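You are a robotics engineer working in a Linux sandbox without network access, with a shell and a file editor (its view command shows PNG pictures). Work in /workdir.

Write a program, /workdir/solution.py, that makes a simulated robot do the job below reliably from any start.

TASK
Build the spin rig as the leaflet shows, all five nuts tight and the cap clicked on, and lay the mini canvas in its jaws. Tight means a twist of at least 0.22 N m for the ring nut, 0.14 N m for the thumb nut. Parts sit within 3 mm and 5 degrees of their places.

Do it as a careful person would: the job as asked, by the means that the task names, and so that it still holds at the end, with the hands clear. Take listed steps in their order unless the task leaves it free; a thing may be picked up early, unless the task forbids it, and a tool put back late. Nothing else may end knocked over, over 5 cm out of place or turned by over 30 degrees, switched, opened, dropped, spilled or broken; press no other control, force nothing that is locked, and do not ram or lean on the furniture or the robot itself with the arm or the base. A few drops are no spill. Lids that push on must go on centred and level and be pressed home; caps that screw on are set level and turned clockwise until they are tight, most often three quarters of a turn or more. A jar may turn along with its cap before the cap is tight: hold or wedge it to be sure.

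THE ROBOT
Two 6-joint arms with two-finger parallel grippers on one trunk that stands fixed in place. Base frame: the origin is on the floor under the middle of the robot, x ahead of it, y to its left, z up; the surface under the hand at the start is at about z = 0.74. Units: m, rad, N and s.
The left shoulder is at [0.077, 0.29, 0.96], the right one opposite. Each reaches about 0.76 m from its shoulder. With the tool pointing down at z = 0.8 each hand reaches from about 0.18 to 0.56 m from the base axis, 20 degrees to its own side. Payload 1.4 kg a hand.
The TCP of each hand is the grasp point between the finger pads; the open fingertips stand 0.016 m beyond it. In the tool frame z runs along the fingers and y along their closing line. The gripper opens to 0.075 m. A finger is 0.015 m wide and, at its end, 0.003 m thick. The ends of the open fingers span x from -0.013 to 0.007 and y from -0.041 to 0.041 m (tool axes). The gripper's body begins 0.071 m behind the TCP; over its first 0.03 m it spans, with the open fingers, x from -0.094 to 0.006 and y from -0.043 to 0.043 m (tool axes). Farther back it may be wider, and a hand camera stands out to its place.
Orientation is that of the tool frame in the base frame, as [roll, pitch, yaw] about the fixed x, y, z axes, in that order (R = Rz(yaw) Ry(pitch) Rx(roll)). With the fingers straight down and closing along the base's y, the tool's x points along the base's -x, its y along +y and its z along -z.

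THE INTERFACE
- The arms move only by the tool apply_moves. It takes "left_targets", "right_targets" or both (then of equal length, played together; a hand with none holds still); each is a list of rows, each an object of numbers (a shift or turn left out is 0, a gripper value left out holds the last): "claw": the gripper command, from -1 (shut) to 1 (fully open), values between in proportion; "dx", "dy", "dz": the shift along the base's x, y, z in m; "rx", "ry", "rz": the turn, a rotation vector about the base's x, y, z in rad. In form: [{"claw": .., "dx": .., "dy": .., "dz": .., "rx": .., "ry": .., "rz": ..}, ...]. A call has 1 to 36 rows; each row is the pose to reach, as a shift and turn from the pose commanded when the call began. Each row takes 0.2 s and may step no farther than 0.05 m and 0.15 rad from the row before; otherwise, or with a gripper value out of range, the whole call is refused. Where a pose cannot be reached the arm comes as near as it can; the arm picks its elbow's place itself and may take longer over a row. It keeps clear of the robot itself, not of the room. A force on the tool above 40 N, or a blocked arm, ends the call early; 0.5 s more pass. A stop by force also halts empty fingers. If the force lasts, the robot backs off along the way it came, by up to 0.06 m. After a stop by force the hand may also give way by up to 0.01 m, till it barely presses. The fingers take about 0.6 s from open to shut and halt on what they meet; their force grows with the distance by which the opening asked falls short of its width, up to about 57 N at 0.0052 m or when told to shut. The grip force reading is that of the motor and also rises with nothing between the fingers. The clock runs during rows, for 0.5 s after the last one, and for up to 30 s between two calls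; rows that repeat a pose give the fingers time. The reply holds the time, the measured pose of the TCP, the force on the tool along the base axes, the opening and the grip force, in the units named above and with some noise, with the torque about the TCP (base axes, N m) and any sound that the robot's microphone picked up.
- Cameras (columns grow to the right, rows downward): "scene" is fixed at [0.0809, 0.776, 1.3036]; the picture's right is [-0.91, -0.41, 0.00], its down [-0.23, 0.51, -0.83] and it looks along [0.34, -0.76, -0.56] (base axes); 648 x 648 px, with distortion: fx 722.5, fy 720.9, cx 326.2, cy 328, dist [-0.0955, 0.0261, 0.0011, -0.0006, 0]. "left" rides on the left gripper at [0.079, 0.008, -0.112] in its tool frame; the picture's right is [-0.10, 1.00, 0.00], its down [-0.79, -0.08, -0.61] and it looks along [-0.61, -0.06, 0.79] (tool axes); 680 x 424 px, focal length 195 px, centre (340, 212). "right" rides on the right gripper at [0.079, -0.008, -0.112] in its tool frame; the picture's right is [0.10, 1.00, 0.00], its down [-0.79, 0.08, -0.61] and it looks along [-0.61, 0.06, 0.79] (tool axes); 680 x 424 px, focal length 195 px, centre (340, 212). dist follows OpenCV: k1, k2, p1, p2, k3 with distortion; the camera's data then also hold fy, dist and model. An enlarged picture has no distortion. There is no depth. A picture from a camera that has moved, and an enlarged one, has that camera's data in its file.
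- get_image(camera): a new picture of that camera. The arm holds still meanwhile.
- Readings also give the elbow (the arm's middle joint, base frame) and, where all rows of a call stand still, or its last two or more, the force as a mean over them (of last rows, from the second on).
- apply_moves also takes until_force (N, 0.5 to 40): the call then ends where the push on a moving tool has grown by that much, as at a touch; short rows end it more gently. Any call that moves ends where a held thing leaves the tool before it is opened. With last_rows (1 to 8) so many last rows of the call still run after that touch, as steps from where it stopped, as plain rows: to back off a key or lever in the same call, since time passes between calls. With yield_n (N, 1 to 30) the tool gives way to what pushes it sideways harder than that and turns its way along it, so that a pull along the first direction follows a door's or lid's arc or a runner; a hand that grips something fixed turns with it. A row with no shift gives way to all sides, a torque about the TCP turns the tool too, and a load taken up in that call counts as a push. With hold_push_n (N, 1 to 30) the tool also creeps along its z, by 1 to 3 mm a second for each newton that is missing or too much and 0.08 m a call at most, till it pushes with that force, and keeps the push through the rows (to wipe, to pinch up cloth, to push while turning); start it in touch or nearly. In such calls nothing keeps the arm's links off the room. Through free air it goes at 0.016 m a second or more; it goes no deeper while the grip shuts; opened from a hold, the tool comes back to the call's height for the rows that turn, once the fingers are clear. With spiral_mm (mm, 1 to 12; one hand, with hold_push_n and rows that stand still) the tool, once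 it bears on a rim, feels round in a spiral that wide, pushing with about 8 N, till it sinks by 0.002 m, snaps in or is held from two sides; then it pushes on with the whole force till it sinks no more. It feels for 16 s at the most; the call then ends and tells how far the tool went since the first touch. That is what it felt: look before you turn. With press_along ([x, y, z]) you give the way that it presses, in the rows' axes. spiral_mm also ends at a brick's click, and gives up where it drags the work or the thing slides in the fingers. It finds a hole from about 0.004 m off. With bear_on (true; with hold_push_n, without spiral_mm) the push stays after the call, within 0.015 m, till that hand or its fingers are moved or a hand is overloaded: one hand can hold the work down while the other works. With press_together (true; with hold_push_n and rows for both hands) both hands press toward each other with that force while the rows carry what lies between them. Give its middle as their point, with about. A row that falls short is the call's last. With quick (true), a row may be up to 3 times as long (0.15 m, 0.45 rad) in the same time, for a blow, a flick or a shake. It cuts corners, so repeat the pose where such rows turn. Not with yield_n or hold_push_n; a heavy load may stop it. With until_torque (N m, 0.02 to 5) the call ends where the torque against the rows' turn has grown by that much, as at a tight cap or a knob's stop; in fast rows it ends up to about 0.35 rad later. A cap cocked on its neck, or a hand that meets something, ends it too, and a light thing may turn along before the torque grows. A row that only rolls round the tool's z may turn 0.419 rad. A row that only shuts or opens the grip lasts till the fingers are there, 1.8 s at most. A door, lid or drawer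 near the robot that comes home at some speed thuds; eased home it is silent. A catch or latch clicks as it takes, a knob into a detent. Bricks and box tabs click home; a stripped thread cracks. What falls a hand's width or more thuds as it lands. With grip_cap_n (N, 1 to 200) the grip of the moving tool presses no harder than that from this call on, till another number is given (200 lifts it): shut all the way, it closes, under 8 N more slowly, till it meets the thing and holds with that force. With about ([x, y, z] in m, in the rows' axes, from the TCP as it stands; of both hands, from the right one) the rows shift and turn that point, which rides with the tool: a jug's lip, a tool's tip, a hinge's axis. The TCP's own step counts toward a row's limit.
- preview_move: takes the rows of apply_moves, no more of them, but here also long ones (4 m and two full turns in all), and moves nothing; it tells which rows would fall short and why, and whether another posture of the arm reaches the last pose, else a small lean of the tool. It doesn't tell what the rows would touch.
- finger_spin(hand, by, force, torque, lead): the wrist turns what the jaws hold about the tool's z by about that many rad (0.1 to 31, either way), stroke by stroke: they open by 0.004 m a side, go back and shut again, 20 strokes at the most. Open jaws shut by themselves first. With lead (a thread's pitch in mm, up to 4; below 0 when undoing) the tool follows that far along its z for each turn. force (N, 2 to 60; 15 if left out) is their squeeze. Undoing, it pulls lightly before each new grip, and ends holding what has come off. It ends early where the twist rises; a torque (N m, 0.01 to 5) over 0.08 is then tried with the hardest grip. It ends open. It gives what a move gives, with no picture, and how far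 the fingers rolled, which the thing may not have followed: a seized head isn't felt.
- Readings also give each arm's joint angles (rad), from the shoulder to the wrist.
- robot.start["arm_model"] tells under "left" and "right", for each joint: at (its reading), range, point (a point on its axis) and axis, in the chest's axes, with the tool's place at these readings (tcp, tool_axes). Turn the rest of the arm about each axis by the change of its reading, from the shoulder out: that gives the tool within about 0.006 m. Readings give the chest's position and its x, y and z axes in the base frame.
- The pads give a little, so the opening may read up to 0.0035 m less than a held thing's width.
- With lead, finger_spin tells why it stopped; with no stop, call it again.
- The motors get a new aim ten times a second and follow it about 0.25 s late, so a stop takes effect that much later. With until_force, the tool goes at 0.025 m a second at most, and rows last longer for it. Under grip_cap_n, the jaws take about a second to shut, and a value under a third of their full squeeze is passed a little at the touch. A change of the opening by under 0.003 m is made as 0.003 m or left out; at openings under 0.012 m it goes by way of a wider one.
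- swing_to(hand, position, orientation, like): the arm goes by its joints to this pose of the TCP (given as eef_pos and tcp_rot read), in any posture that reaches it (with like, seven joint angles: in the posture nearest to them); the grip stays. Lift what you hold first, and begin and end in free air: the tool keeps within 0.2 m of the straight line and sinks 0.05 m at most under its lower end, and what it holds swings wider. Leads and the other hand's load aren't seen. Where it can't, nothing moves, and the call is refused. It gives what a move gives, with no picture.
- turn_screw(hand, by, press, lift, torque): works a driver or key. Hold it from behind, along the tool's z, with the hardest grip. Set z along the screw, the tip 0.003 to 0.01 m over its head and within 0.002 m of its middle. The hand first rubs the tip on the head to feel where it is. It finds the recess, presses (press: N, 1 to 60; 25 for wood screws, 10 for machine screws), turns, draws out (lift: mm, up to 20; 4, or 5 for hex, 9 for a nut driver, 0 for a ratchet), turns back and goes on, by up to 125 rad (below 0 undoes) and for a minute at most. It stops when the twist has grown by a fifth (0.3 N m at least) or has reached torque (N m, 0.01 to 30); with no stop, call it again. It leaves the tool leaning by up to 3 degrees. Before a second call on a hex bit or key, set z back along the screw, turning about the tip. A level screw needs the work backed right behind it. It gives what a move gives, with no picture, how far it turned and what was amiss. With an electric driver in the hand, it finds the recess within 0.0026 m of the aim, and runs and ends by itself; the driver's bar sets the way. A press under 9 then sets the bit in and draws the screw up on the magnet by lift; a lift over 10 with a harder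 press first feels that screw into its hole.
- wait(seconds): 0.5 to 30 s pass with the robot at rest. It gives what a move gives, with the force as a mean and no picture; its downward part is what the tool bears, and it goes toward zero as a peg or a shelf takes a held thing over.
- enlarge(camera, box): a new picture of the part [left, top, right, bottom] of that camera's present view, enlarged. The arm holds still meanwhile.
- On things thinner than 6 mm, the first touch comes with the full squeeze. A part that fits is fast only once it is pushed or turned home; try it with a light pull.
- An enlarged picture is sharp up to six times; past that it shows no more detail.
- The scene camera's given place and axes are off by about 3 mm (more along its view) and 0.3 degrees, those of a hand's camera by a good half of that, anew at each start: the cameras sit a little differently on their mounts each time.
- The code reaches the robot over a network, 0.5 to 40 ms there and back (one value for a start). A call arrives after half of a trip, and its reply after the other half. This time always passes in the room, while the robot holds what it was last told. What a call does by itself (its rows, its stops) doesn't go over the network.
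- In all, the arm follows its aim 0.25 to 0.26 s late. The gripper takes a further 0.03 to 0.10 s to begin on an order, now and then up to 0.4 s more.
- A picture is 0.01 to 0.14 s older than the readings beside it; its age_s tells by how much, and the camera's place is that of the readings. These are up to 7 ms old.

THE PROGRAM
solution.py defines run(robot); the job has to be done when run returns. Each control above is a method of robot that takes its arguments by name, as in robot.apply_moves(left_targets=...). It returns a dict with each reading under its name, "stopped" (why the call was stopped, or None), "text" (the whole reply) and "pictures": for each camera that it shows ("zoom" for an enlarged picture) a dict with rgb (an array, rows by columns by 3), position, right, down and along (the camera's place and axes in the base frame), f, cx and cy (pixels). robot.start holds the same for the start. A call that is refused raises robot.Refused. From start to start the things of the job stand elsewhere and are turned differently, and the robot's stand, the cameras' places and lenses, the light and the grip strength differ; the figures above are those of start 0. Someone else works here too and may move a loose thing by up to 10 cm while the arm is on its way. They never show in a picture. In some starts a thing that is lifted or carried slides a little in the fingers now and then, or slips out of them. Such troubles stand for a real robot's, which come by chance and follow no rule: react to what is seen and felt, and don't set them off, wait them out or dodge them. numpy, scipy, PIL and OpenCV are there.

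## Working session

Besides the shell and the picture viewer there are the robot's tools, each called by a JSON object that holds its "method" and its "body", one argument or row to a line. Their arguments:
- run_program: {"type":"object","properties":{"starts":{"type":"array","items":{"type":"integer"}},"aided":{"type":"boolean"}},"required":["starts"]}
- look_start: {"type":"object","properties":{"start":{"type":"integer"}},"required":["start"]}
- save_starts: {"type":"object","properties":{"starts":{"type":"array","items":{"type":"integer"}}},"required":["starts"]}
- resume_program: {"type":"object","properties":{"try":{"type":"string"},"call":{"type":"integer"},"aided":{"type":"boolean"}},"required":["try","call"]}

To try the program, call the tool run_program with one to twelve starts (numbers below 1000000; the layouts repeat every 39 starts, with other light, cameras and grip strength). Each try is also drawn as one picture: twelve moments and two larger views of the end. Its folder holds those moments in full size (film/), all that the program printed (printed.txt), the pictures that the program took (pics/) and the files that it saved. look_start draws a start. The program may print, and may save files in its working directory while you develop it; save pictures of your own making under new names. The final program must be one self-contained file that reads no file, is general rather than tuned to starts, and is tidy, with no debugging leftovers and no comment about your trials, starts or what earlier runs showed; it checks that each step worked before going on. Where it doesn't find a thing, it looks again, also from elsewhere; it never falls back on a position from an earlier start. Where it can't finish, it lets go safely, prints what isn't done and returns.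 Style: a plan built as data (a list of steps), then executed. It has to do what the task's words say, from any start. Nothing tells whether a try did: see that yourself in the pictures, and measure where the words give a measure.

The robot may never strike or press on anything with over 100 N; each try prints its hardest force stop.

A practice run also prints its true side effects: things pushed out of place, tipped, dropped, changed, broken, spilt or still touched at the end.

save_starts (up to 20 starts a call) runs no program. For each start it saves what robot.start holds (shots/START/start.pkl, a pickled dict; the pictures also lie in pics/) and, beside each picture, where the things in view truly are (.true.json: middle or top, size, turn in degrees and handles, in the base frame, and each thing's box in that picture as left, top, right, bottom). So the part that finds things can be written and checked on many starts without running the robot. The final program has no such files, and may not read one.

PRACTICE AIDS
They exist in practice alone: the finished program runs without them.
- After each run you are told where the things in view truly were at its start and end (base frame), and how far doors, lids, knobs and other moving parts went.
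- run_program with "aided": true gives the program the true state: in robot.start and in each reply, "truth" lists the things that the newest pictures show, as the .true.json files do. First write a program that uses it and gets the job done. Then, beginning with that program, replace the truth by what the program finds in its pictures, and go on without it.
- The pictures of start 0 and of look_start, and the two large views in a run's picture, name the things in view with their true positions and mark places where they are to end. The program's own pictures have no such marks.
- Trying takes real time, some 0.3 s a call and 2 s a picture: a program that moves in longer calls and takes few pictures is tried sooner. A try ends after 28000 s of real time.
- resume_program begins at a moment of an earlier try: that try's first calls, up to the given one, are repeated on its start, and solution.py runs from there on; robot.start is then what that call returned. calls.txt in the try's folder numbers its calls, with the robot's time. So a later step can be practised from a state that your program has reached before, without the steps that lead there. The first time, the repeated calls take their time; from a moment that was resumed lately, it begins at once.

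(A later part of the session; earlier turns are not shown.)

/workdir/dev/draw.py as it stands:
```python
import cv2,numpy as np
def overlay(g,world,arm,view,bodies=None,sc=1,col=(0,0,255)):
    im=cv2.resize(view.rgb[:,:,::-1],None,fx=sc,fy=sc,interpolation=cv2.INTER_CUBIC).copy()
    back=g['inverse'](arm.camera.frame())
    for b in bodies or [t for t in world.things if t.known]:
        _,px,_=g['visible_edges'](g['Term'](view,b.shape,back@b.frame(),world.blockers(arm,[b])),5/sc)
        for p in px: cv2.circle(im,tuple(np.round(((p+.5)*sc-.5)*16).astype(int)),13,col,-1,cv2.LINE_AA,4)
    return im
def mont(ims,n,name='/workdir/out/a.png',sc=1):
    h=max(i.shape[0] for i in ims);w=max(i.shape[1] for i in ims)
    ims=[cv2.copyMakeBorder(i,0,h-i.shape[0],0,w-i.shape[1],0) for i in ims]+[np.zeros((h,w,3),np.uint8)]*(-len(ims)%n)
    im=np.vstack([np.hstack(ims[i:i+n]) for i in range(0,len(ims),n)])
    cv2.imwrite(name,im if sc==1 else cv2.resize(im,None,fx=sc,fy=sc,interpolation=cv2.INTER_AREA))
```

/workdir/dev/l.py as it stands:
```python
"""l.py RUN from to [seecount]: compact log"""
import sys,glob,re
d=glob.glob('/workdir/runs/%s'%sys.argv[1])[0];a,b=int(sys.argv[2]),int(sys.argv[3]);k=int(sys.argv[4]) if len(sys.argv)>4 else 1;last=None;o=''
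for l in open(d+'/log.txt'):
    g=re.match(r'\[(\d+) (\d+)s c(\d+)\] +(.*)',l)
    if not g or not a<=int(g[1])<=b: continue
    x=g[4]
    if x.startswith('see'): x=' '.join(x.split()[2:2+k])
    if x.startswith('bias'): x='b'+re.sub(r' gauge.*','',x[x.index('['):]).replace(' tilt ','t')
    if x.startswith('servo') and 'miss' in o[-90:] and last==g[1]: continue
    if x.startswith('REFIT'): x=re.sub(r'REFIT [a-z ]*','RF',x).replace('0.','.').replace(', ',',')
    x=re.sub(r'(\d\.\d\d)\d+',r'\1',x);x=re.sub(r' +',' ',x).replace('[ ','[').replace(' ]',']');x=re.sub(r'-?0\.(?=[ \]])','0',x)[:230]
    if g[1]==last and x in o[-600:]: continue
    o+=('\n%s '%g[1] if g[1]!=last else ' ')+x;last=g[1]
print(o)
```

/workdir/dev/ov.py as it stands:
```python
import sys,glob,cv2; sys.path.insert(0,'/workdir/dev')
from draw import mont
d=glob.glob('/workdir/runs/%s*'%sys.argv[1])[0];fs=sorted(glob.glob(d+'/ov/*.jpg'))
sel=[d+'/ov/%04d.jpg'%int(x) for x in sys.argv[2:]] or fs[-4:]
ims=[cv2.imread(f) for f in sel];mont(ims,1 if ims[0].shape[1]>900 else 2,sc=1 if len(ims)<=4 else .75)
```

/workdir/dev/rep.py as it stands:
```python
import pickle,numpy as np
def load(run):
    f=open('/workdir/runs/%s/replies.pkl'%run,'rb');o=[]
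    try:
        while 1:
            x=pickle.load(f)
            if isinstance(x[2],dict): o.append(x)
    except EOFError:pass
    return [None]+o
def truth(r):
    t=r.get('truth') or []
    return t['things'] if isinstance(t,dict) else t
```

```bash
cd /workdir && cat > dev/tr.py <<'E'
"""tr.py RUN name from to [name2]: true pose of things by call, relative to base"""
import sys;sys.path.insert(0,'/workdir/dev')
import rep,numpy as np
o=rep.load(sys.argv[1]);last=None;base=None
for i,x in enumerate(o):
    if not x: continue
    T=rep.truth(x[2])
    for t in T:
        if 'base' in t['name']: base=np.array(t['centre'])*(1,1,0)
    if int(sys.argv[3])<=i<=int(sys.argv[4]):
        s=' '.join('%s%s y%.0f t%s'%(t['name'].split()[-1],((np.array(t['centre'])-base)*1000).round().astype(int).tolist(),t['yaw'],t.get('tilt')) for t in T if any(n in t['name'] for n in sys.argv[2].split(','))).replace(', ',',')
        if s and s!=last: print(i,s);last=s
E
python dev/tr.py 062_start59 'mini,hub' 1530 1565; python dev/ov.py 062_start59 1544 1548 1552 1557
```

```text
1530 hub[1,0,805] y158 t0 canvas[188,342,795] y-75 t0
1532 hub[1,0,805] y158 t0 canvas[186,341,828] y-75 t4
1534 hub[1,0,805] y158 t0 canvas[-4,9,874] y-109 t7
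1536 hub[1,0,805] y158 t0 canvas[-5,9,873] y-109 t7
1537 hub[1,0,805] y158 t0 canvas[-8,8,855] y-109 t7
1539 hub[1,0,805] y158 t0 canvas[-5,7,859] y-109 t7
1541 hub[1,0,805] y158 t0 canvas[-5,6,859] y-110 t7
1543 hub[1,0,805] y158 t0 canvas[-6,6,861] y-110 t6
1545 hub[1,0,805] y158 t0 canvas[-7,6,854] y-110 t7
1547 hub[0,0,806] y158 t1 canvas[-8,5,848] y-110 t6
1549 hub[1,0,805] y158 t0 canvas[-6,3,846] y-111 t4
1550 hub[1,0,805] y158 t0 canvas[-6,3,847] y-111 t6
1551 hub[1,0,805] y158 t0 canvas[-9,4,847] y-114 t5
1563 hub[1,0,805] y158 t0 canvas[-9,4,847] y-114 t4
1564 hub[1,0,805] y158 t0 canvas[-9,4,874] y-114 t5
```

View /workdir/out/a.png

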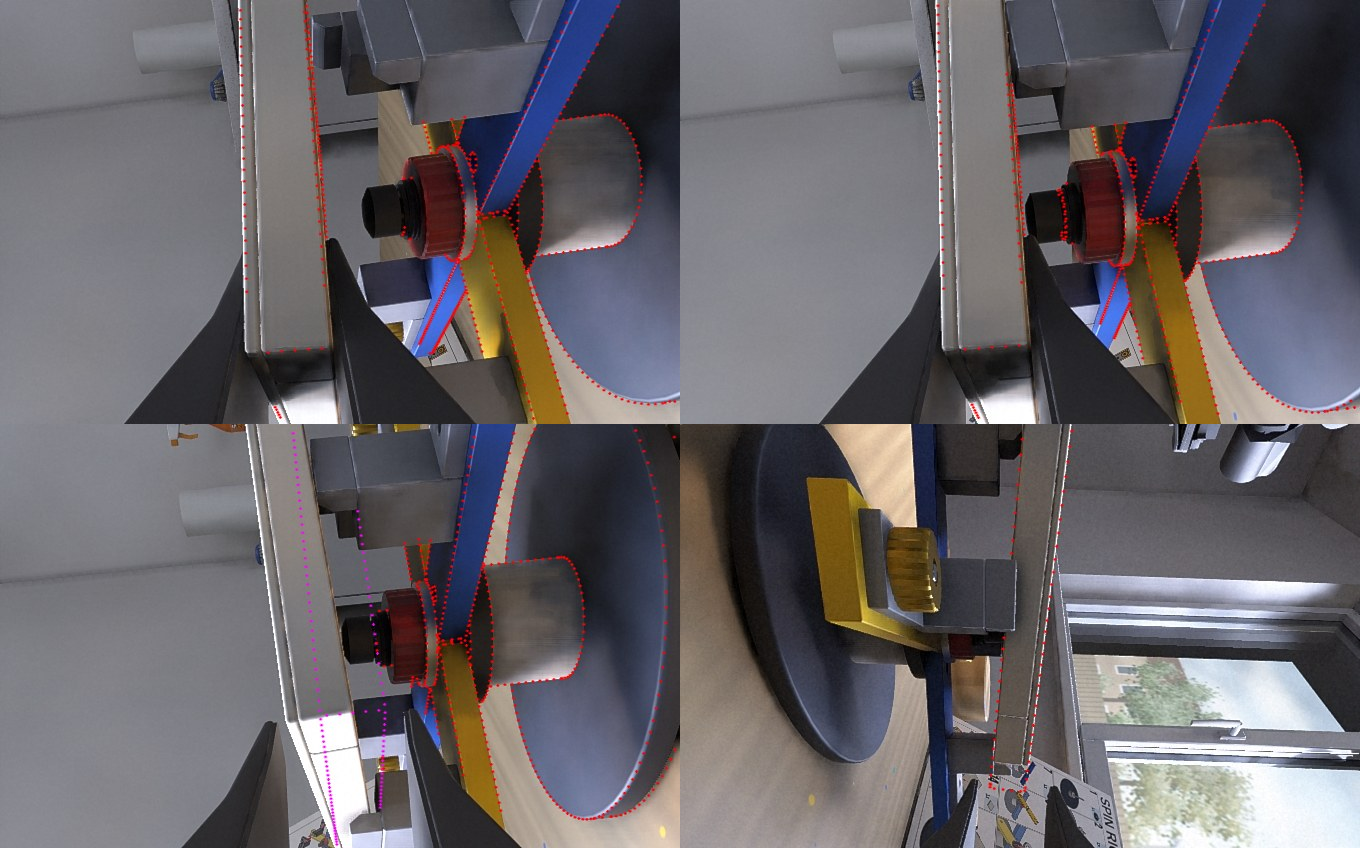

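```bash
cd /workdir && python dev/l.py 062_start69 1326 1356 1 | cut -c1-130;  python dev/tr.py 062_start69 'mini,hub' 1336 1356 | head -8; python dev/l.py 062_start73 1546 1561 1 | cut -c1-200; python dev/tr.py 062_start73 'mini,hub' 1550 1583; for s in 52 53 65 72 77; do grep -A400 "STEP 22" runs/062_start$s/log.txt | grep bias | tail -1 | cut -c1-80; done; python dev/ov.py 062_start73 1549 1558 1561 1562
```

```text
1326 canvas:0.91/75:3.2
1327 canvas:0.86/93:0.2
1330 canvas:0.68/88:1.0 RF[.68,1.0] [8.2 -.7 -. . -.1 -2.6] servo [14.1 0.5 -2.] tilt 2.6
1332 canvas:1.00/88:0.7 servo [0.3 -0.5 -0.3] tilt 0.5
1334 canvas:0.99/86:1.4 servo [-0.2 -0.2 -1.2] tilt 0.4
1335 shut 15.8 of 16.0
1337 canvas:0.96/137:1.0 in hand [0.7 3.6 -1.7 -4.3 0.7 0.1] lay cost 0.38 0.0
1340 bar:0.93/157:1.4
1341 canvas:1.00/108:1.6 miss [-1.3 1.3 22. 0.2 0.2 -1.4] b[4. -4.3 0.4]t0
1343 canvas:1.00/110:0.4 miss [-1.3 0.1 12.7 0.1 0.2 -0.6] b[4. -4.2 1.1]t1
1345 canvas:1.00/110:0.2 miss [-1.4 0.3 13.4 -0.5 0.1 -0.8] b[4.8 -4. 1.]t0
1347 canvas:1.00/110:0.1 miss [-0.4 -0.4 14. 0.7 -0.8 0.5] b[4.9 -3.8 0.6]t1
1348 sank 7.4 [0 -0.2 9.5 0.1 0.7 0.1]
1349 canvas:0.99/74:0.2 miss [0.6 -0.8 10.2 0.3 1.2 0.1] b[4.6 -3.8 0.8]t1
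1350 swept [-1.9 -0.1 7.4 0.4 1.3 0.1]
1351 sank 7.4 [-0.3 -0.2 8.8 0.2 0.5 -0.1]
1352 canvas:0.92/71:0.4 miss [-0.5 -0.5 9. 0.8 1.7 -1.8] b[5.1 -3.6 0.7]t1
1353 sank -2.0 [-1. -1.5 5.7 -0.1 2.2 -0.6]
1354 canvas:0.71/35:0.5 RF[.71,.95] [.5 -.1 3. .4 -.4 -.9] miss [-1. -4.4 6. -0.5 3.8 -1.5] b[4.4 -7.2 -0.5]t2
1355 swept [0.2 -0.7 9.3 0.1 0.9 -0.2]
1356 sank -2.0 [2.1 1.2 9.1 -0.1 0.4 0.1]
1336 hub[0,0,805] y-19 t0 canvas[339,223,831] y-131 t4
1339 hub[0,0,805] y-19 t0 canvas[-5,6,862] y161 t0
1342 hub[0,0,805] y-19 t0 canvas[-5,5,852] y162 t1
1344 hub[0,0,805] y-19 t0 canvas[-6,5,853] y163 t0
1346 hub[0,0,805] y-19 t0 canvas[-5,4,854] y163 t1
1348 hub[0,0,805] y-19 t0 canvas[-4,4,850] y163 t1
1350 hub[0,0,806] y-17 t2 canvas[-7,4,848] y163 t1
1351 hub[0,0,806] y-18 t2 canvas[-6,4,849] y163 t1

1550 canvas:0.77/82:3.7
1551 canvas:0.90/125:0.5
1554 canvas:0.91/101:0.1 servo [0.3 0.6 -1.] tilt 0.2
1556 canvas:0.88/100:0.4 servo [0.8 -0.7 -2.1] tilt 0.1
1558 canvas:0.85/101:0.1 servo [1.2 0.4 -0.1] tilt 0.1
1559 shut 16.1 of 16.0
1561 canvas:0.71/156:0.8 RF[.71,.72,.63,.83,.78,.85,.77,.78,.83,.4] [-5. -.4 -18.8 .6 -27.8 -.7] in hand [-49.1 5.9 -18.8 -3.4 -27.8 -1.7] lay cost inf 0.0 TROUBLE EXC NoRoom('the canvas cannot be lai
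1550 hub[1,1,806] y142 t0 canvas[269,356,795] y-75 t0
1559 hub[1,1,806] y142 t0 canvas[270,356,796] y-75 t1
1560 hub[1,1,806] y142 t0 canvas[268,355,832] y-75 t3
1570 hub[1,1,806] y142 t0 canvas[0,-52,911] y-66 t20
1571 hub[1,1,806] y142 t0 canvas[-1,-46,872] y-65 t17
1574 hub[1,1,806] y142 t0 canvas[2,-46,870] y-65 t15
1576 hub[1,1,806] y142 t1 canvas[4,-48,868] y-65 t15
1578 hub[1,1,806] y142 t0 canvas[6,-47,870] y-66 t16
1579 hub[1,1,806] y142 t1 canvas[6,-47,869] y-65 t16
1581 hub[0,1,806] y141 t0 canvas[3,-50,870] y-66 t16
1582 hub[0,1,806] y141 t0 canvas[3,-50,869] y-66 t15
[1342 1841s c236]     bias canvas [ 4.8 -0.1  0.2] tilt 9 gauge 0.002
[1358 1889s c220]     bias canvas [-0.8  0.9 -0.3] tilt 3 gauge 0.001
[1385 1881s c222]     bias canvas [ 3.2 -1.9  1.1] tilt 0 gauge 0.002
[1321 1823s c213]     bias canvas [-1.   1.  -0.8] tilt 2 gauge -0.000
[1489 2030s c240]     bias canvas [ 2.6 -3.1  0.4] tilt 4 gauge 0.001[ WARN:0@0.007] global loadsave.cpp:275 findDecoder imread_('/workdir/runs/062_start73/ov/1549.jpg'): can't open/read file: check file path/integrity
Traceback (most recent call last):
  File "/workdir/dev/ov.py", line 5, in <module>
    ims=[cv2.imread(f) for f in sel];mont(ims,1 if ims[0].shape[1]>900 else 2,sc=1 if len(ims)<=4 else .75)
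                                                   ^^^^^^^^^^^^
AttributeError: 'NoneType' object has no attribute 'shape'
```

View /workdir/out/a.png

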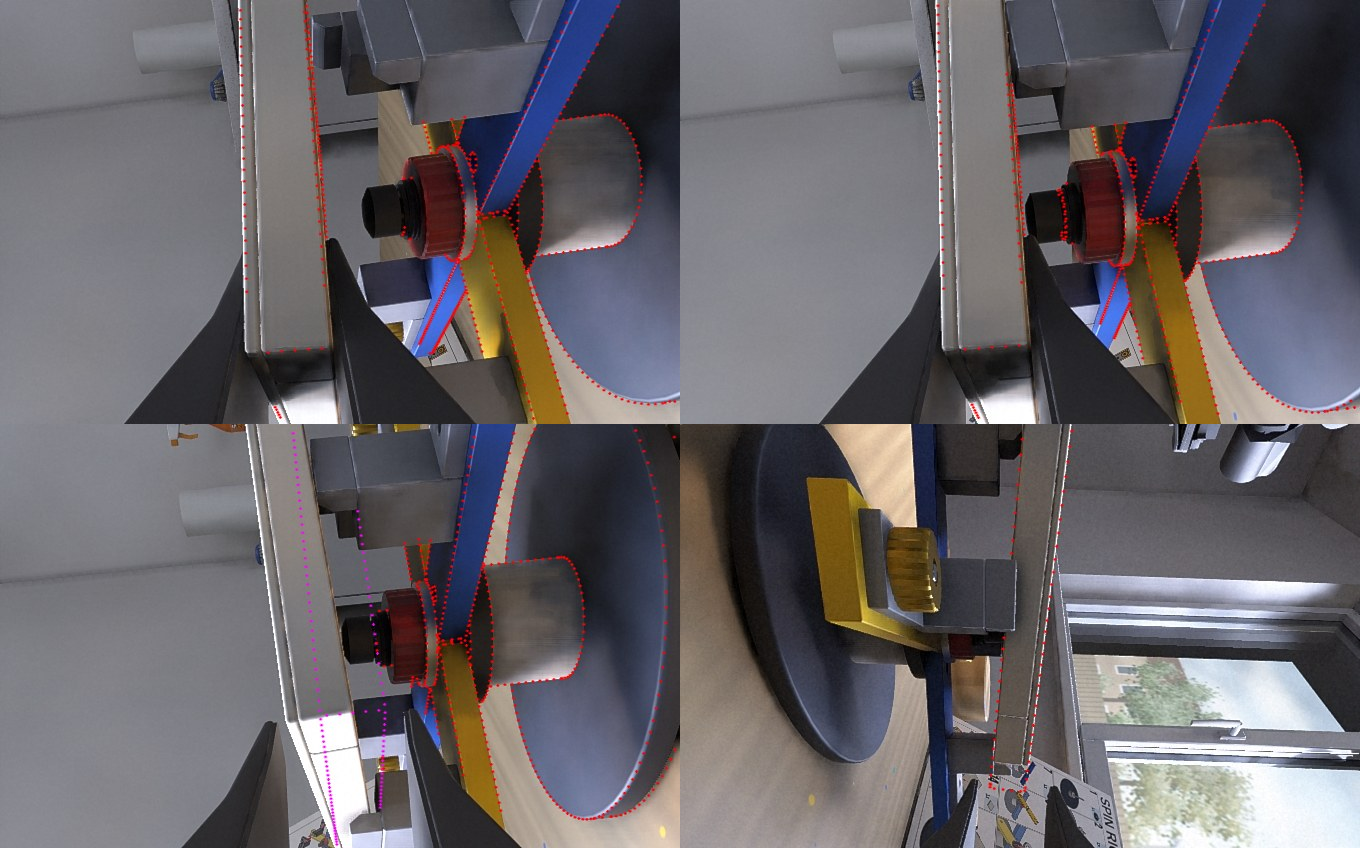

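```bash
cd /workdir && python dev/l.py 062_start48 966 991 1 | cut -c1-150;  python dev/l.py 062_start48 1180 1215 1 | cut -c1-120; ls runs/062_start48/ov | awk -F. '$1>975 && $1<993 || $1>1190 && $1<1210 {printf "%d ",$1}'
```

```text
966 nut:0.86/107:0.9
969 nut:0.77/121:0.5 servo [-0.7 -0.3 -0.2] tilt 0.1
971 nut:0.78/133:0.8 servo [-1.1 0 -1.4] tilt 0.3
972 shut 19.0 of 19.6
974 nut:0.89/90:0.6 in hand [0.3 0.1 1.2 -0.1 0.7 0] place cost 0.36
977 bar:0.79/175:2.3
978 nut:0.89/65:0.6 miss [-0.4 -2.7 23.8 -1.1 -0.4 0.5] b[-18.5 -13.1 15.6]t0
980 nut:0.77/62:0.6 miss [0 1.3 14.1 0 -0.3 0.1] b[-18.1 -9.5 5.8]t0
982 nut:0.87/63:0.4 miss [1.1 0.7 15.1 0.4 0.1 0] b[-17.1 -10 6.9]t0
984 nut:0.92/61:0.5 miss [0.4 0.2 14.8 0.3 0.4 -0.1] b[-18.1 -10.4 6.3]t0
985 sank 6.9 [0 0.1 7.2 -0.1 0.1 0.1]
986 nut:0.87/61:0.7 miss [-0.6 -0.1 6.5 -0.4 0.3 0] b[-18.8 -10.7 -1.8]t0
987 sank 4.0 [-0.4 -0.6 5.4 -0.2 0.2 -0.1]
988 nut:0.85/60:0.7 miss [-0.9 0 5.9 -0.6 0.5 -0.2] b[-18.7 -9.9 -2.3]t0
991 nut:0.72/83:0.2 RF[.72,.8,.86,.86,.84,.82,.78,.61,.56,.55,.66] [-.2 -.5 7.7 -16.6 -1.7 -1.9] TROUBLE EXC Trouble('the thumb nut does not lie on it

1180 nut:0.91/66:0.1 miss [0.1 -0.2 18. -0.4 0.2 -0.2] b[-17.9 -10.5 10.1]t3
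1182 nut:0.92/66:0.1 miss [0.1 -0.3 18. -0.7 -0.1 -1.2] b[-17.9 -10.6 10.2]t3
1184 nut:0.94/66:0.1 miss [0.2 -0.3 17.9 -0.5 0 -1.] b[-17.1 -11.1 9.9]t3
1185 sank 13.5 [0.4 -0.6 17.5 -0.6 -0.1 -0.3]
1186 nut:0.91/66:0.1 miss [0.3 -0.2 17.8 -0.6 0.1 -0.5] b[-16.9 -11.2 9.5]t3
1187 swept [1.5 0 18.5 -0.4 -0.2 -0.2]
1188 sank 13.5 [1.5 -2.5 17.7 -0.7 -0.4 0]
1189 nut:0.95/66:0.1 miss [0.2 -0.4 17.9 -0.8 -0.3 -1.2] b[-16.9 -11.6 9.5]t3
1190 dabbed [0.3 -1.7 18.3 -0.2 -0.2 0.3]
1191 sank 13.5 [2.2 -5.3 17.7 -1.2 -0.7 -0.2]
1192 nut:0.95/66:0.1 miss [-0.3 -0.4 17.6 -1. -0.5 -2.8] b[-17.8 -12.1 10]t3
1193 sank 6.9 [2.4 -4.2 17.7 -1.5 -0.9 -0.1]
1194 nut:0.91/66:0.1 miss [-0.3 -0.4 17.8 -1.4 -0.7 -2.6] b[-17.1 -12.2 10]t3
1195 swept [0 0.1 18.2 -0.1 -0.3 0.3]
1196 sank 6.9 [1.6 -3.1 18.1 -0.7 -0.5 -0.1]
1197 nut:0.92/66:0.0 miss [-0.6 0 18. -0.7 -0.5 -1.8] b[-16.3 -12.8 9.3]t3
1198 dabbed [1.1 -0.9 18.3 -0.6 -0.4 0.2]
1199 sank 6.9 [1.3 -2.5 18.1 -0.6 -0.5 -0.1]
1200 nut:0.95/66:0.1 miss [-0.4 0.7 17.9 -0.3 -0.3 -1.8] b[-16.2 -12.8 10.1]t3
1201 dabbed [1.2 -1.1 18.5 -0.2 -0.4 0.4]
1202 sank 6.9 [3.1 -3.7 18.1 -0.8 -1. -0.2]
1203 nut:0.92/65:0.0 miss [-0.3 -0.1 17.8 -0.8 -1. -2.7] b[-14.9 -14.3 10.2]t3
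1204 swept [-1.4 1. 18.2 0.5 0.2 -0.1]
1206 nut:0.87/67:0.1 miss [-1.8 0.3 18.4 0.7 -0.6 -0.2] b[-15.9 -14.1 10.6]t2
1208 nut:0.89/66:0.0 miss [-1.7 0.7 18.8 1.4 -0.9 -0.2] b[-16.5 -14.3 11.2]t0
1210 nut:0.97/67:0.4 miss [-0.8 -0.6 20.5 0.3 -0.3 0.4] b[-15.6 -15.2 12.5]t0
1211 sank 6.9 [-0.4 -1.3 16. 0 -0.1 -0.1]
1212 nut:0.95/66:0.1 miss [0.2 -0.7 18.5 -0.7 1. -0.1] b[-13.9 -14.7 10.1]t2
1213 dabbed [0.8 0.1 16.2 0.3 0 0]
1214 sank 6.9 [1.9 -2.7 15.9 -0.5 -0.4 0]
1215 nut:0.97/66:0.0 miss [0.3 1.7 17.9 -1.3 0.3 -2.2] b[-14.2 -12.1 10.4]t3
977 978 980 982 984 986 988 991 1192 1194 1197 1200 1203 1206 1208 
```

```bash
cd /workdir; wc -l src/*.py; nproc; free -g
```

```text
A stop of one hand resets the commanded pose of BOTH hands. Checkpoint 041 call 522 = ring nut tight (set right arm .command=None after restore).
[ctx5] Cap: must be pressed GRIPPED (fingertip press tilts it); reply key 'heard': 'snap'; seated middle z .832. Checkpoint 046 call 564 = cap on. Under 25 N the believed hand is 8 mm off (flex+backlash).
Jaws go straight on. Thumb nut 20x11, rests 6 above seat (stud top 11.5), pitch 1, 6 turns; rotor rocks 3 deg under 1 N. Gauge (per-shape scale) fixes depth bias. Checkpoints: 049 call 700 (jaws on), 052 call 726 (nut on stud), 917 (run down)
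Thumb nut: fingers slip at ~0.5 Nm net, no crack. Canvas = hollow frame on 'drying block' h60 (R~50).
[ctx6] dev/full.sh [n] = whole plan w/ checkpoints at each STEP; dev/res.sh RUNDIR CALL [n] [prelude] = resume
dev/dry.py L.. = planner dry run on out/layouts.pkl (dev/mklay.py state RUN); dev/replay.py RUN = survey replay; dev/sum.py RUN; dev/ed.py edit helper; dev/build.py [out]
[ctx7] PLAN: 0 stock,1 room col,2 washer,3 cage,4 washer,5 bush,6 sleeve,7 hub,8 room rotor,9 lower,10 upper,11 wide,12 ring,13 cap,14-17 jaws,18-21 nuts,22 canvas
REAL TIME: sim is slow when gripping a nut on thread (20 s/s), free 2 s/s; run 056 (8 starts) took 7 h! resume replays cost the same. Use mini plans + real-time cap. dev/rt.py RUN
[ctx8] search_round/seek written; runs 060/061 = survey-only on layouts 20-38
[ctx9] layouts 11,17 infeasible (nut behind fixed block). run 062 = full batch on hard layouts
    98 src/a_head.py
   130 src/b_shape.py
   184 src/c_view.py
    86 src/d_robot.py
    80 src/e_belief.py
   224 src/f_arm.py
    98 src/g_parts.py
   169 src/h_world.py
   246 src/i_find.py
   196 src/j_move.py
   223 src/k_look.py
   154 src/l_grasp.py
   200 src/m_handle.py
   168 src/n_mount.py
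    66 src/o_rotor.py
   209 src/p_fetch.py
    69 src/p_room.py
   145 src/q_screw.py
   144 src/z_plan.py
  2889 total
2
               total        used        free      shared  buff/cache   available
Mem:               3           0           3           0           0           3
Swap:              0           0           0
```

```bash
cd /workdir; cat src/z_plan.py src/n_mount.py
```

```text
# ---------------------------------------------------------------- the plan

def take_stock(world, step):
    """Finds the base and the parts."""
    if not world.one(BASE).known:
        for arm in world.arms:
            find_camera(world, arm)
    seek(world, [thing for thing in world.things if thing.kind in KIT], LIKELY)
    if not world.one(BASE).known:
        raise Trouble('the base was not found')


def slip_on(world, step):
    mating = best_mating(world, fetch(world, step), step)
    with suppress(Dropped):
        mating.start()
        mating.sink(step.rest + as_held(mating.arm).hover)
    mating.leave(step.rest)


def screw_on(world, step):
    def slack_nuts():
        return [nut for nut in world.all(step.kind) if nut.fitted and not nut.tight]
    if not slack_nuts():
        slip_on(world, step)
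    CHECKPOINT(world)
    tighten(world, step, slack_nuts()[0])


def click_on(world, step):
    mating = best_mating(world, fetch(world, step), step)
    mating.start()
    mating.arm.heard = ''
    mating.feel_height()
    mating.sink(step.rest)
    if not mating.press():
        raise Trouble('the %s did not click' % step.kind.name)
    mating.release()


def lay_in(world, step):
    arm = fetch(world, step)
    mating, seat = best_laying(world, arm, step)
    mating.start()
    mating.sink(step.rest)
    drop = gap(seat @ as_held(arm).tool, mating.seat @ as_held(arm).tool)[2]
    open_hand(arm)
    glide(arm, raised(arm.frame(), drop), 0.004)
    mating.seat = seat
    mating.leave()


def stand_back(world, step):
    free_hands(world, keep=False)
    for arm in world.arms:
        park(world, arm)


class Step:
    """One thing to do with a part. It may catch at heights above its seat and comes to rest at another, all in mm."""

    def __init__(self, action, kind=None, seats=(), catches=(), rest=0.0, pitch=0.0, twist=0.0):
        self.action, self.kind, self.seats, self.twist = action, kind, seats, twist
        self.catches, self.rest, self.pitch = np.multiply(catches, MM), rest * MM, pitch * MM
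        self.thread = 2 * np.pi * rest / pitch if pitch else 0.0

    def __str__(self):
        return self.action.__name__.replace('_', ' ') + (' (%s)' % self.kind.name if self.kind else '')


def on(carrier, z, x=0.0, yaws=range(0, 360, 15)):
    return [Seat(carrier, np.array([upright(x * MM, 0, z * MM, yaw * DEG) for yaw in yaws]))]


JAW_SEATS = [seat for bar in BARS for x, yaw in ((92.7, 0), (-92.7, 180)) for seat in on(bar, 10, x, [yaw])]
STUD_SEATS = [seat for bar in BARS for x in (113, -113) for seat in on(bar, 15.5, x)]
STAND_BACK = Step(stand_back)
PLAN = [
    Step(take_stock),
    Step(make_room_for_column),
    Step(slip_on, WASHER, on(BASE, 30), (62, 56)),
    Step(slip_on, CAGE, on(BASE, 35), (57, 51)),
    Step(slip_on, WASHER, on(BASE, 41), (51, 45)),
    Step(slip_on, BUSH, on(BASE, 46), (46, 40)),
    Step(slip_on, SLEEVE, on(BASE, 10), (82, 36, 20)),
    Step(slip_on, HUB, on(BASE, HUB_SEAT), (46, 38)),
    Step(make_room_for_rotor),
    Step(slip_on, LOWER_BAR, on(HUB, 8, yaws=(0, 180)), (38, 31, 6)),
    Step(slip_on, UPPER_BAR, on(LOWER_BAR, 0, yaws=(90, -90)), (33, 26, 5)),
    Step(slip_on, WIDE_WASHER, on(HUB, 18), (28, 21)),
    Step(screw_on, RING_NUT, on(HUB, 22), (24, 17.5), rest=4.5, pitch=1.5, twist=0.22),
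    Step(click_on, CAP, on(BASE, 86), (6,), rest=1.5),
    *[Step(slip_on, JAW, JAW_SEATS, (17, 5))] * 4,
    *[Step(screw_on, THUMB_NUT, STUD_SEATS, (11.5, 9.5), rest=6, pitch=1, twist=0.14)] * 4,
    Step(lay_in, CANVAS, on(HUB, 46, yaws=range(0, 360, 90)), (12,)),
]


# ---------------------------------------------------------------- carrying out the plan

ATTEMPTS = 8
PATIENCE = 4200  # seconds on the robot's clock, after which no step is tried again


def free_hands(world, keep):
    """Takes both hands into free air. What they hold is put down, unless it is to be kept."""
    for arm in world.arms:
        back_off(world, arm)
    world.settle_rotor()
    for arm in world.arms:
        if arm.held and not keep:
            set_down(world, arm, free_spots(world, arm.held, 8))


def accomplish(world, step):
    """Tries a step till it has worked, keeping less distance each time that there was no room. Tells whether it has."""
    caution = 1.0
    for attempt in range(ATTEMPTS):
        for arm in world.arms:
            arm.caution = caution
        try:
            if attempt:
                free_hands(world, keep=step.kind is CANVAS or bool(step.seats) and attempt % 2)
            step.action(world, step)
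            return True
        except (Trouble, world.robot.Refused) as trouble:
            print('%s: %s' % (step, trouble))
            LOG('TROUBLE', TRACE())
            CHECKPOINT(world)
            caution *= 0.45 if isinstance(trouble, NoRoom) else 1
        if step is not STAND_BACK and max(arm.clock for arm in world.arms) > PATIENCE:
            break
    return False


def execute(world, steps):
    """Goes through the steps as far as they work, clears the hands and tells what is left."""
    left = list(itertools.dropwhile(lambda step: accomplish(world, step), steps))
    accomplish(world, STAND_BACK)
    print('Not done: ' + '; '.join(map(str, left)) if left else 'The spin rig is built and the canvas lies in its jaws.')


def run(robot):
    execute(World(robot), PLAN)
# ---------------------------------------------------------------- fitting a held part onto the rig

PASSED = 0.0023
IN_HAND_DRIFT = np.array([0.2 * MM, 0.05 * MM, 0.2 * MM, 0.2 * DEG, 0.6 * DEG, 0.2 * DEG])
ABOVE_ENTRY = 0.015
LIGHT_PUSH = 1.3


def check_seat(world, arm, thing, peg, felt=True):
    """Looks whether a fitted part lies where it is thought to. It may also hang higher or askew on its peg, or have fallen off.

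    A part that was not felt going down, and is not seen well, counts as seated only if it lies nowhere else.
    """
    carrier, place = thing.parent, thing.local
    view, doubtful = watch_rig(world, arm, (thing.middle(), 0.08), [thing])
    if felt and not doubtful:
        return
    frames = [carrier.frame() @ raised(place, height) for height in np.arange(0, peg + 0.003, 0.005)]
    if thing.kind is THUMB_NUT:
        frames += [nudged(frames[0], (0, 0, 0.004, 0.5 * np.cos(way), 0.5 * np.sin(way), 0)) for way in np.arange(8) * np.pi / 4]
    support = world.refit(arm, view, thing, frames, doubts(1.2, 2.5, 6 if thing.kind in (JAW, THUMB_NUT) else 1.5, 4 * bool(thing.kind.period)))
    off = gap(thing.local, place)
    if support > WELL_SEEN and (length(off[:2]) > 0.003 or off[2] > 0.003 or length(off[3:5]) > 4.5 * DEG):
        thing.put(None, thing.frame(), doubts(1, 1, 2, 2))
        thing.fitted = False
        raise Trouble('the %s does not lie on its seat' % thing.kind.name)
    if support < (0.25 if felt else WELL_SEEN):
        thing.lose()
        if support > 0.4:
            search_round(world, [thing], thing.middle()[:2], 3)
        if thing.known or support <= 0.4:
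            raise Dropped('the %s is not on the rig' % thing.kind.name)
    thing.mount(carrier, place, doubts(0.5, 0.7, 0.7, 2 if thing.kind.period else 0))


class Mating:
    """A held part on its way down onto its seat, which is given in the axes of the part that carries it.

    catches are the heights above the seat at which it may catch, the highest first.
    """

    def __init__(self, world, arm, carrier, seat, catches):
        self.world, self.arm, self.thing, self.carrier, self.seat, self.catches = world, arm, arm.held, carrier, seat, catches
        self.misjudged, self.rocks = 0.0, arm.held.kind in (JAW, THUMB_NUT, CANVAS)
        self.hold = arm.held.local

    def tool(self, height, aside=(0, 0, 0), lean=(0, 0, 0)):
        return nudged(self.carrier.frame() @ self.seat, np.r_[(height + self.misjudged) * UP + aside, lean]) @ inverse(self.thing.local)

    def miss(self):
        return gap(self.thing.frame(), self.carrier.frame() @ self.seat)

    def height(self):
        return self.miss()[2] - self.misjudged

    def observe(self):
        """Looks at the part and its seat."""
        middle = (self.carrier.frame() @ self.seat + self.thing.frame())[:3, 3] / 2
        touching = self.height() < self.catches[0] + 0.002
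        self.thing.doubt(IN_HAND_DRIFT * (1 + touching))
        view, slid = watch_rig(self.world, self.arm, (middle, 0.075), [self.thing], 1.5 if self.rocks and touching else 0.35)
        if slid:
            refit_held(self.world, self.arm, view)
        LOG('   miss', self.miss() * ([1000] * 3 + [57.3] * 3))
        if length(gap(self.thing.local, self.hold)[3:]) > 20 * DEG:
            raise Trouble('the %s has turned in the fingers' % self.thing.kind.name)
        if touching and length(self.miss()[:2]) > 0.012:
            raise Trouble('the %s has gone down beside its seat' % self.thing.kind.name)

    def centre(self, height):
        glide(self.arm, self.tool(height), 0.006)
        servo(self.arm, lambda: self.tool(height), self.observe, self.thing.local[:3, 3], 0.0012)

    def feel_height(self):
        """Sets the part on the peg beside its hole, to learn how far its height is misjudged."""
        aside = 0.005 * unit(self.arm.frame()[:3, 1] * (1, 1, 0))
        glide(self.arm, self.tool(self.catches[0] + 0.004, aside), 0.004)
        glide(self.arm, self.tool(self.catches[0] - 0.004, aside), 0.003, free=False)
        self.misjudged = float(np.clip(self.height() - self.catches[0], -0.003, 0.003))
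        LOG('   felt', self.miss() * ([1000] * 3 + [57.3] * 3))

    def sweep(self, way, tilt, reach=0.0055):
        """Dips one side of the part's hole, draws that side in against the peg and levels the part, bearing down lightly."""
        height, rows = self.height(), np.arange(1, 19)
        offsets = np.interp(rows, (0, 4, 10, 15, 18), (self.miss()[:3] @ way, 0.0025, -reach, -0.7 * reach, 0))
        tilts = np.interp(rows, (0, 4, 10, 15), (0, tilt, tilt, 0))
        tools = [self.tool(height, way * offset, np.cross(UP, way) * lean) for offset, lean in zip(offsets, tilts)]
        checked(self.arm, self.arm.follow(self.arm.joints_for(np.array(tools)), rest=0, free=False,
                                          bend=self.arm.bend_for(-LIGHT_PUSH * UP, self.thing.frame()[:3, 3])))
        LOG('   swept', self.miss() * ([1000] * 3 + [57.3] * 3))

    def dab(self, aside):
        """Lifts the part off and sets it down again a little aside, so that it does not drag the rotor round."""
        height = self.height()
        tools = [self.tool(height + lift * MM, share * aside) for lift, share in ((2.5, 0), (4, -0.5), (4, 0.5), (3, 1), (1, 1), (-1, 1), (-3, 1))]
        checked(self.arm, self.arm.follow(self.arm.joints_for(np.array(tools)), rest=0, free=False))
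        LOG('   dabbed', self.miss() * ([1000] * 3 + [57.3] * 3))

    def feel_way(self, stalls):
        """Works a part that has caught. It is swept along the fingers' closing line, since it would pivot in them otherwise."""
        way = unit(self.arm.frame()[:3, 1] * (1, 1, 0))
        if self.thing.kind in BARS and self.height() < 0.012 and stalls % 4 or self.rocks and stalls % 3 != 1:
            self.dab(turn(2.4 * (stalls - 1) * UP) @ unit(self.miss()[:3] * (1, 1, 0)) * -0.0016)
        else:
            way = turn(self.world.rng.normal(0, 0.1 * stalls) * UP) @ way
            self.sweep(way if way @ self.miss()[:3] > 0 else -way, (3 if self.thing.kind.large and self.height() < 0.013 else 7) * DEG)

    def pass_below(self, level, aim):
        """Lowers the part toward aim till it is seen to be below level, feeling for the way where it catches."""
        lowest, stalls = self.height(), 0
        while stalls < 15:
            if stalls % 5 == 4:
                self.centre(self.height() + 0.004)
            glide(self.arm, self.tool(max(aim, self.height() - (0.005 if stalls else 0.014))), 0.003, free=False)
            LOG('   sank %.1f' % (aim * 1000), self.miss() * ([1000] * 3 + [57.3] * 3))
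            if self.rocks or not level < self.height() < lowest - 0.004:
                self.observe()
            if self.height() < level + self.rocks * min(0.0003 * stalls, 0.0013):
                return
            if self.height() < lowest - 0.004:
                lowest, stalls = self.height(), 0
            else:
                stalls += 1
                self.feel_way(stalls)
        raise Trouble('the %s does not go down onto its seat' % self.thing.kind.name)

    def sink(self, floor):
        """Lowers the part past all catches till it is this high above its seat."""
        for catch in self.catches:
            if self.height() > catch + 0.006:
                self.pass_below(catch + 0.006, catch + 0.002)
            if self.height() > catch - PASSED:
                self.pass_below(catch - PASSED, max(catch - 2 * PASSED, floor - 0.002))
        self.pass_below(floor + PASSED, floor - 0.002)

    def press(self):
        """Bears down on the part harder and harder till it snaps home or tips, and eases off again. Tells whether it snapped."""
        arm, joints = self.arm, self.arm.joints()
        bend = arm.bend_for(-UP, self.thing.frame()[:3, 3])
        for force in range(4, 33, 4):
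            before = self.miss()[:3]
            done = arm.follow(np.tile(arm.joints(), (2, 1)), rest=1, free=False, bend=np.outer((force - 2, force), bend))
            LOG('   pressed', force, self.miss() * ([1000] * 3 + [57.3] * 3), arm.force, arm.heard)
            if 'snap' in arm.heard or not done or length(self.miss()[:3] - before) > 0.0055:
                break
        arm.follow(np.tile(joints, (3, 1)), rest=0, free=False, bend=np.outer((0.6, 0.3, 0), force * bend))
        return 'snap' in arm.heard

    def start(self):
        """Carries the part to just above its first catch."""
        go_before(self.world, self.arm, self.tool(self.catches[0] + ABOVE_ENTRY))
        self.observe()
        self.centre(self.catches[0] + 0.003)

    def release(self, rest=0.0):
        """Lets go of the part, which lies on its seat or this high above it."""
        let_go(self.arm)
        self.thing.mount(self.carrier, raised(self.seat, rest), doubts(0.4, 0.7 if rest else 0.3, 0.5, 1.0 if self.thing.kind.period else 0))
        self.world.settle_rotor()

    def leave(self, rest=0.0):
        """Lets go of the part and looks how it lies."""
        felt = self.arm.held is not None
        self.release(rest)
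        if self.thing.kind is HUB:
            scan_rotor(self.world, self.arm)
        check_seat(self.world, self.arm, self.thing, self.catches[0] - rest, felt)
        LOG('SITS', self.thing.kind.name, gap(self.thing.local, self.seat) * ([1000] * 3 + [57.3] * 3))
```

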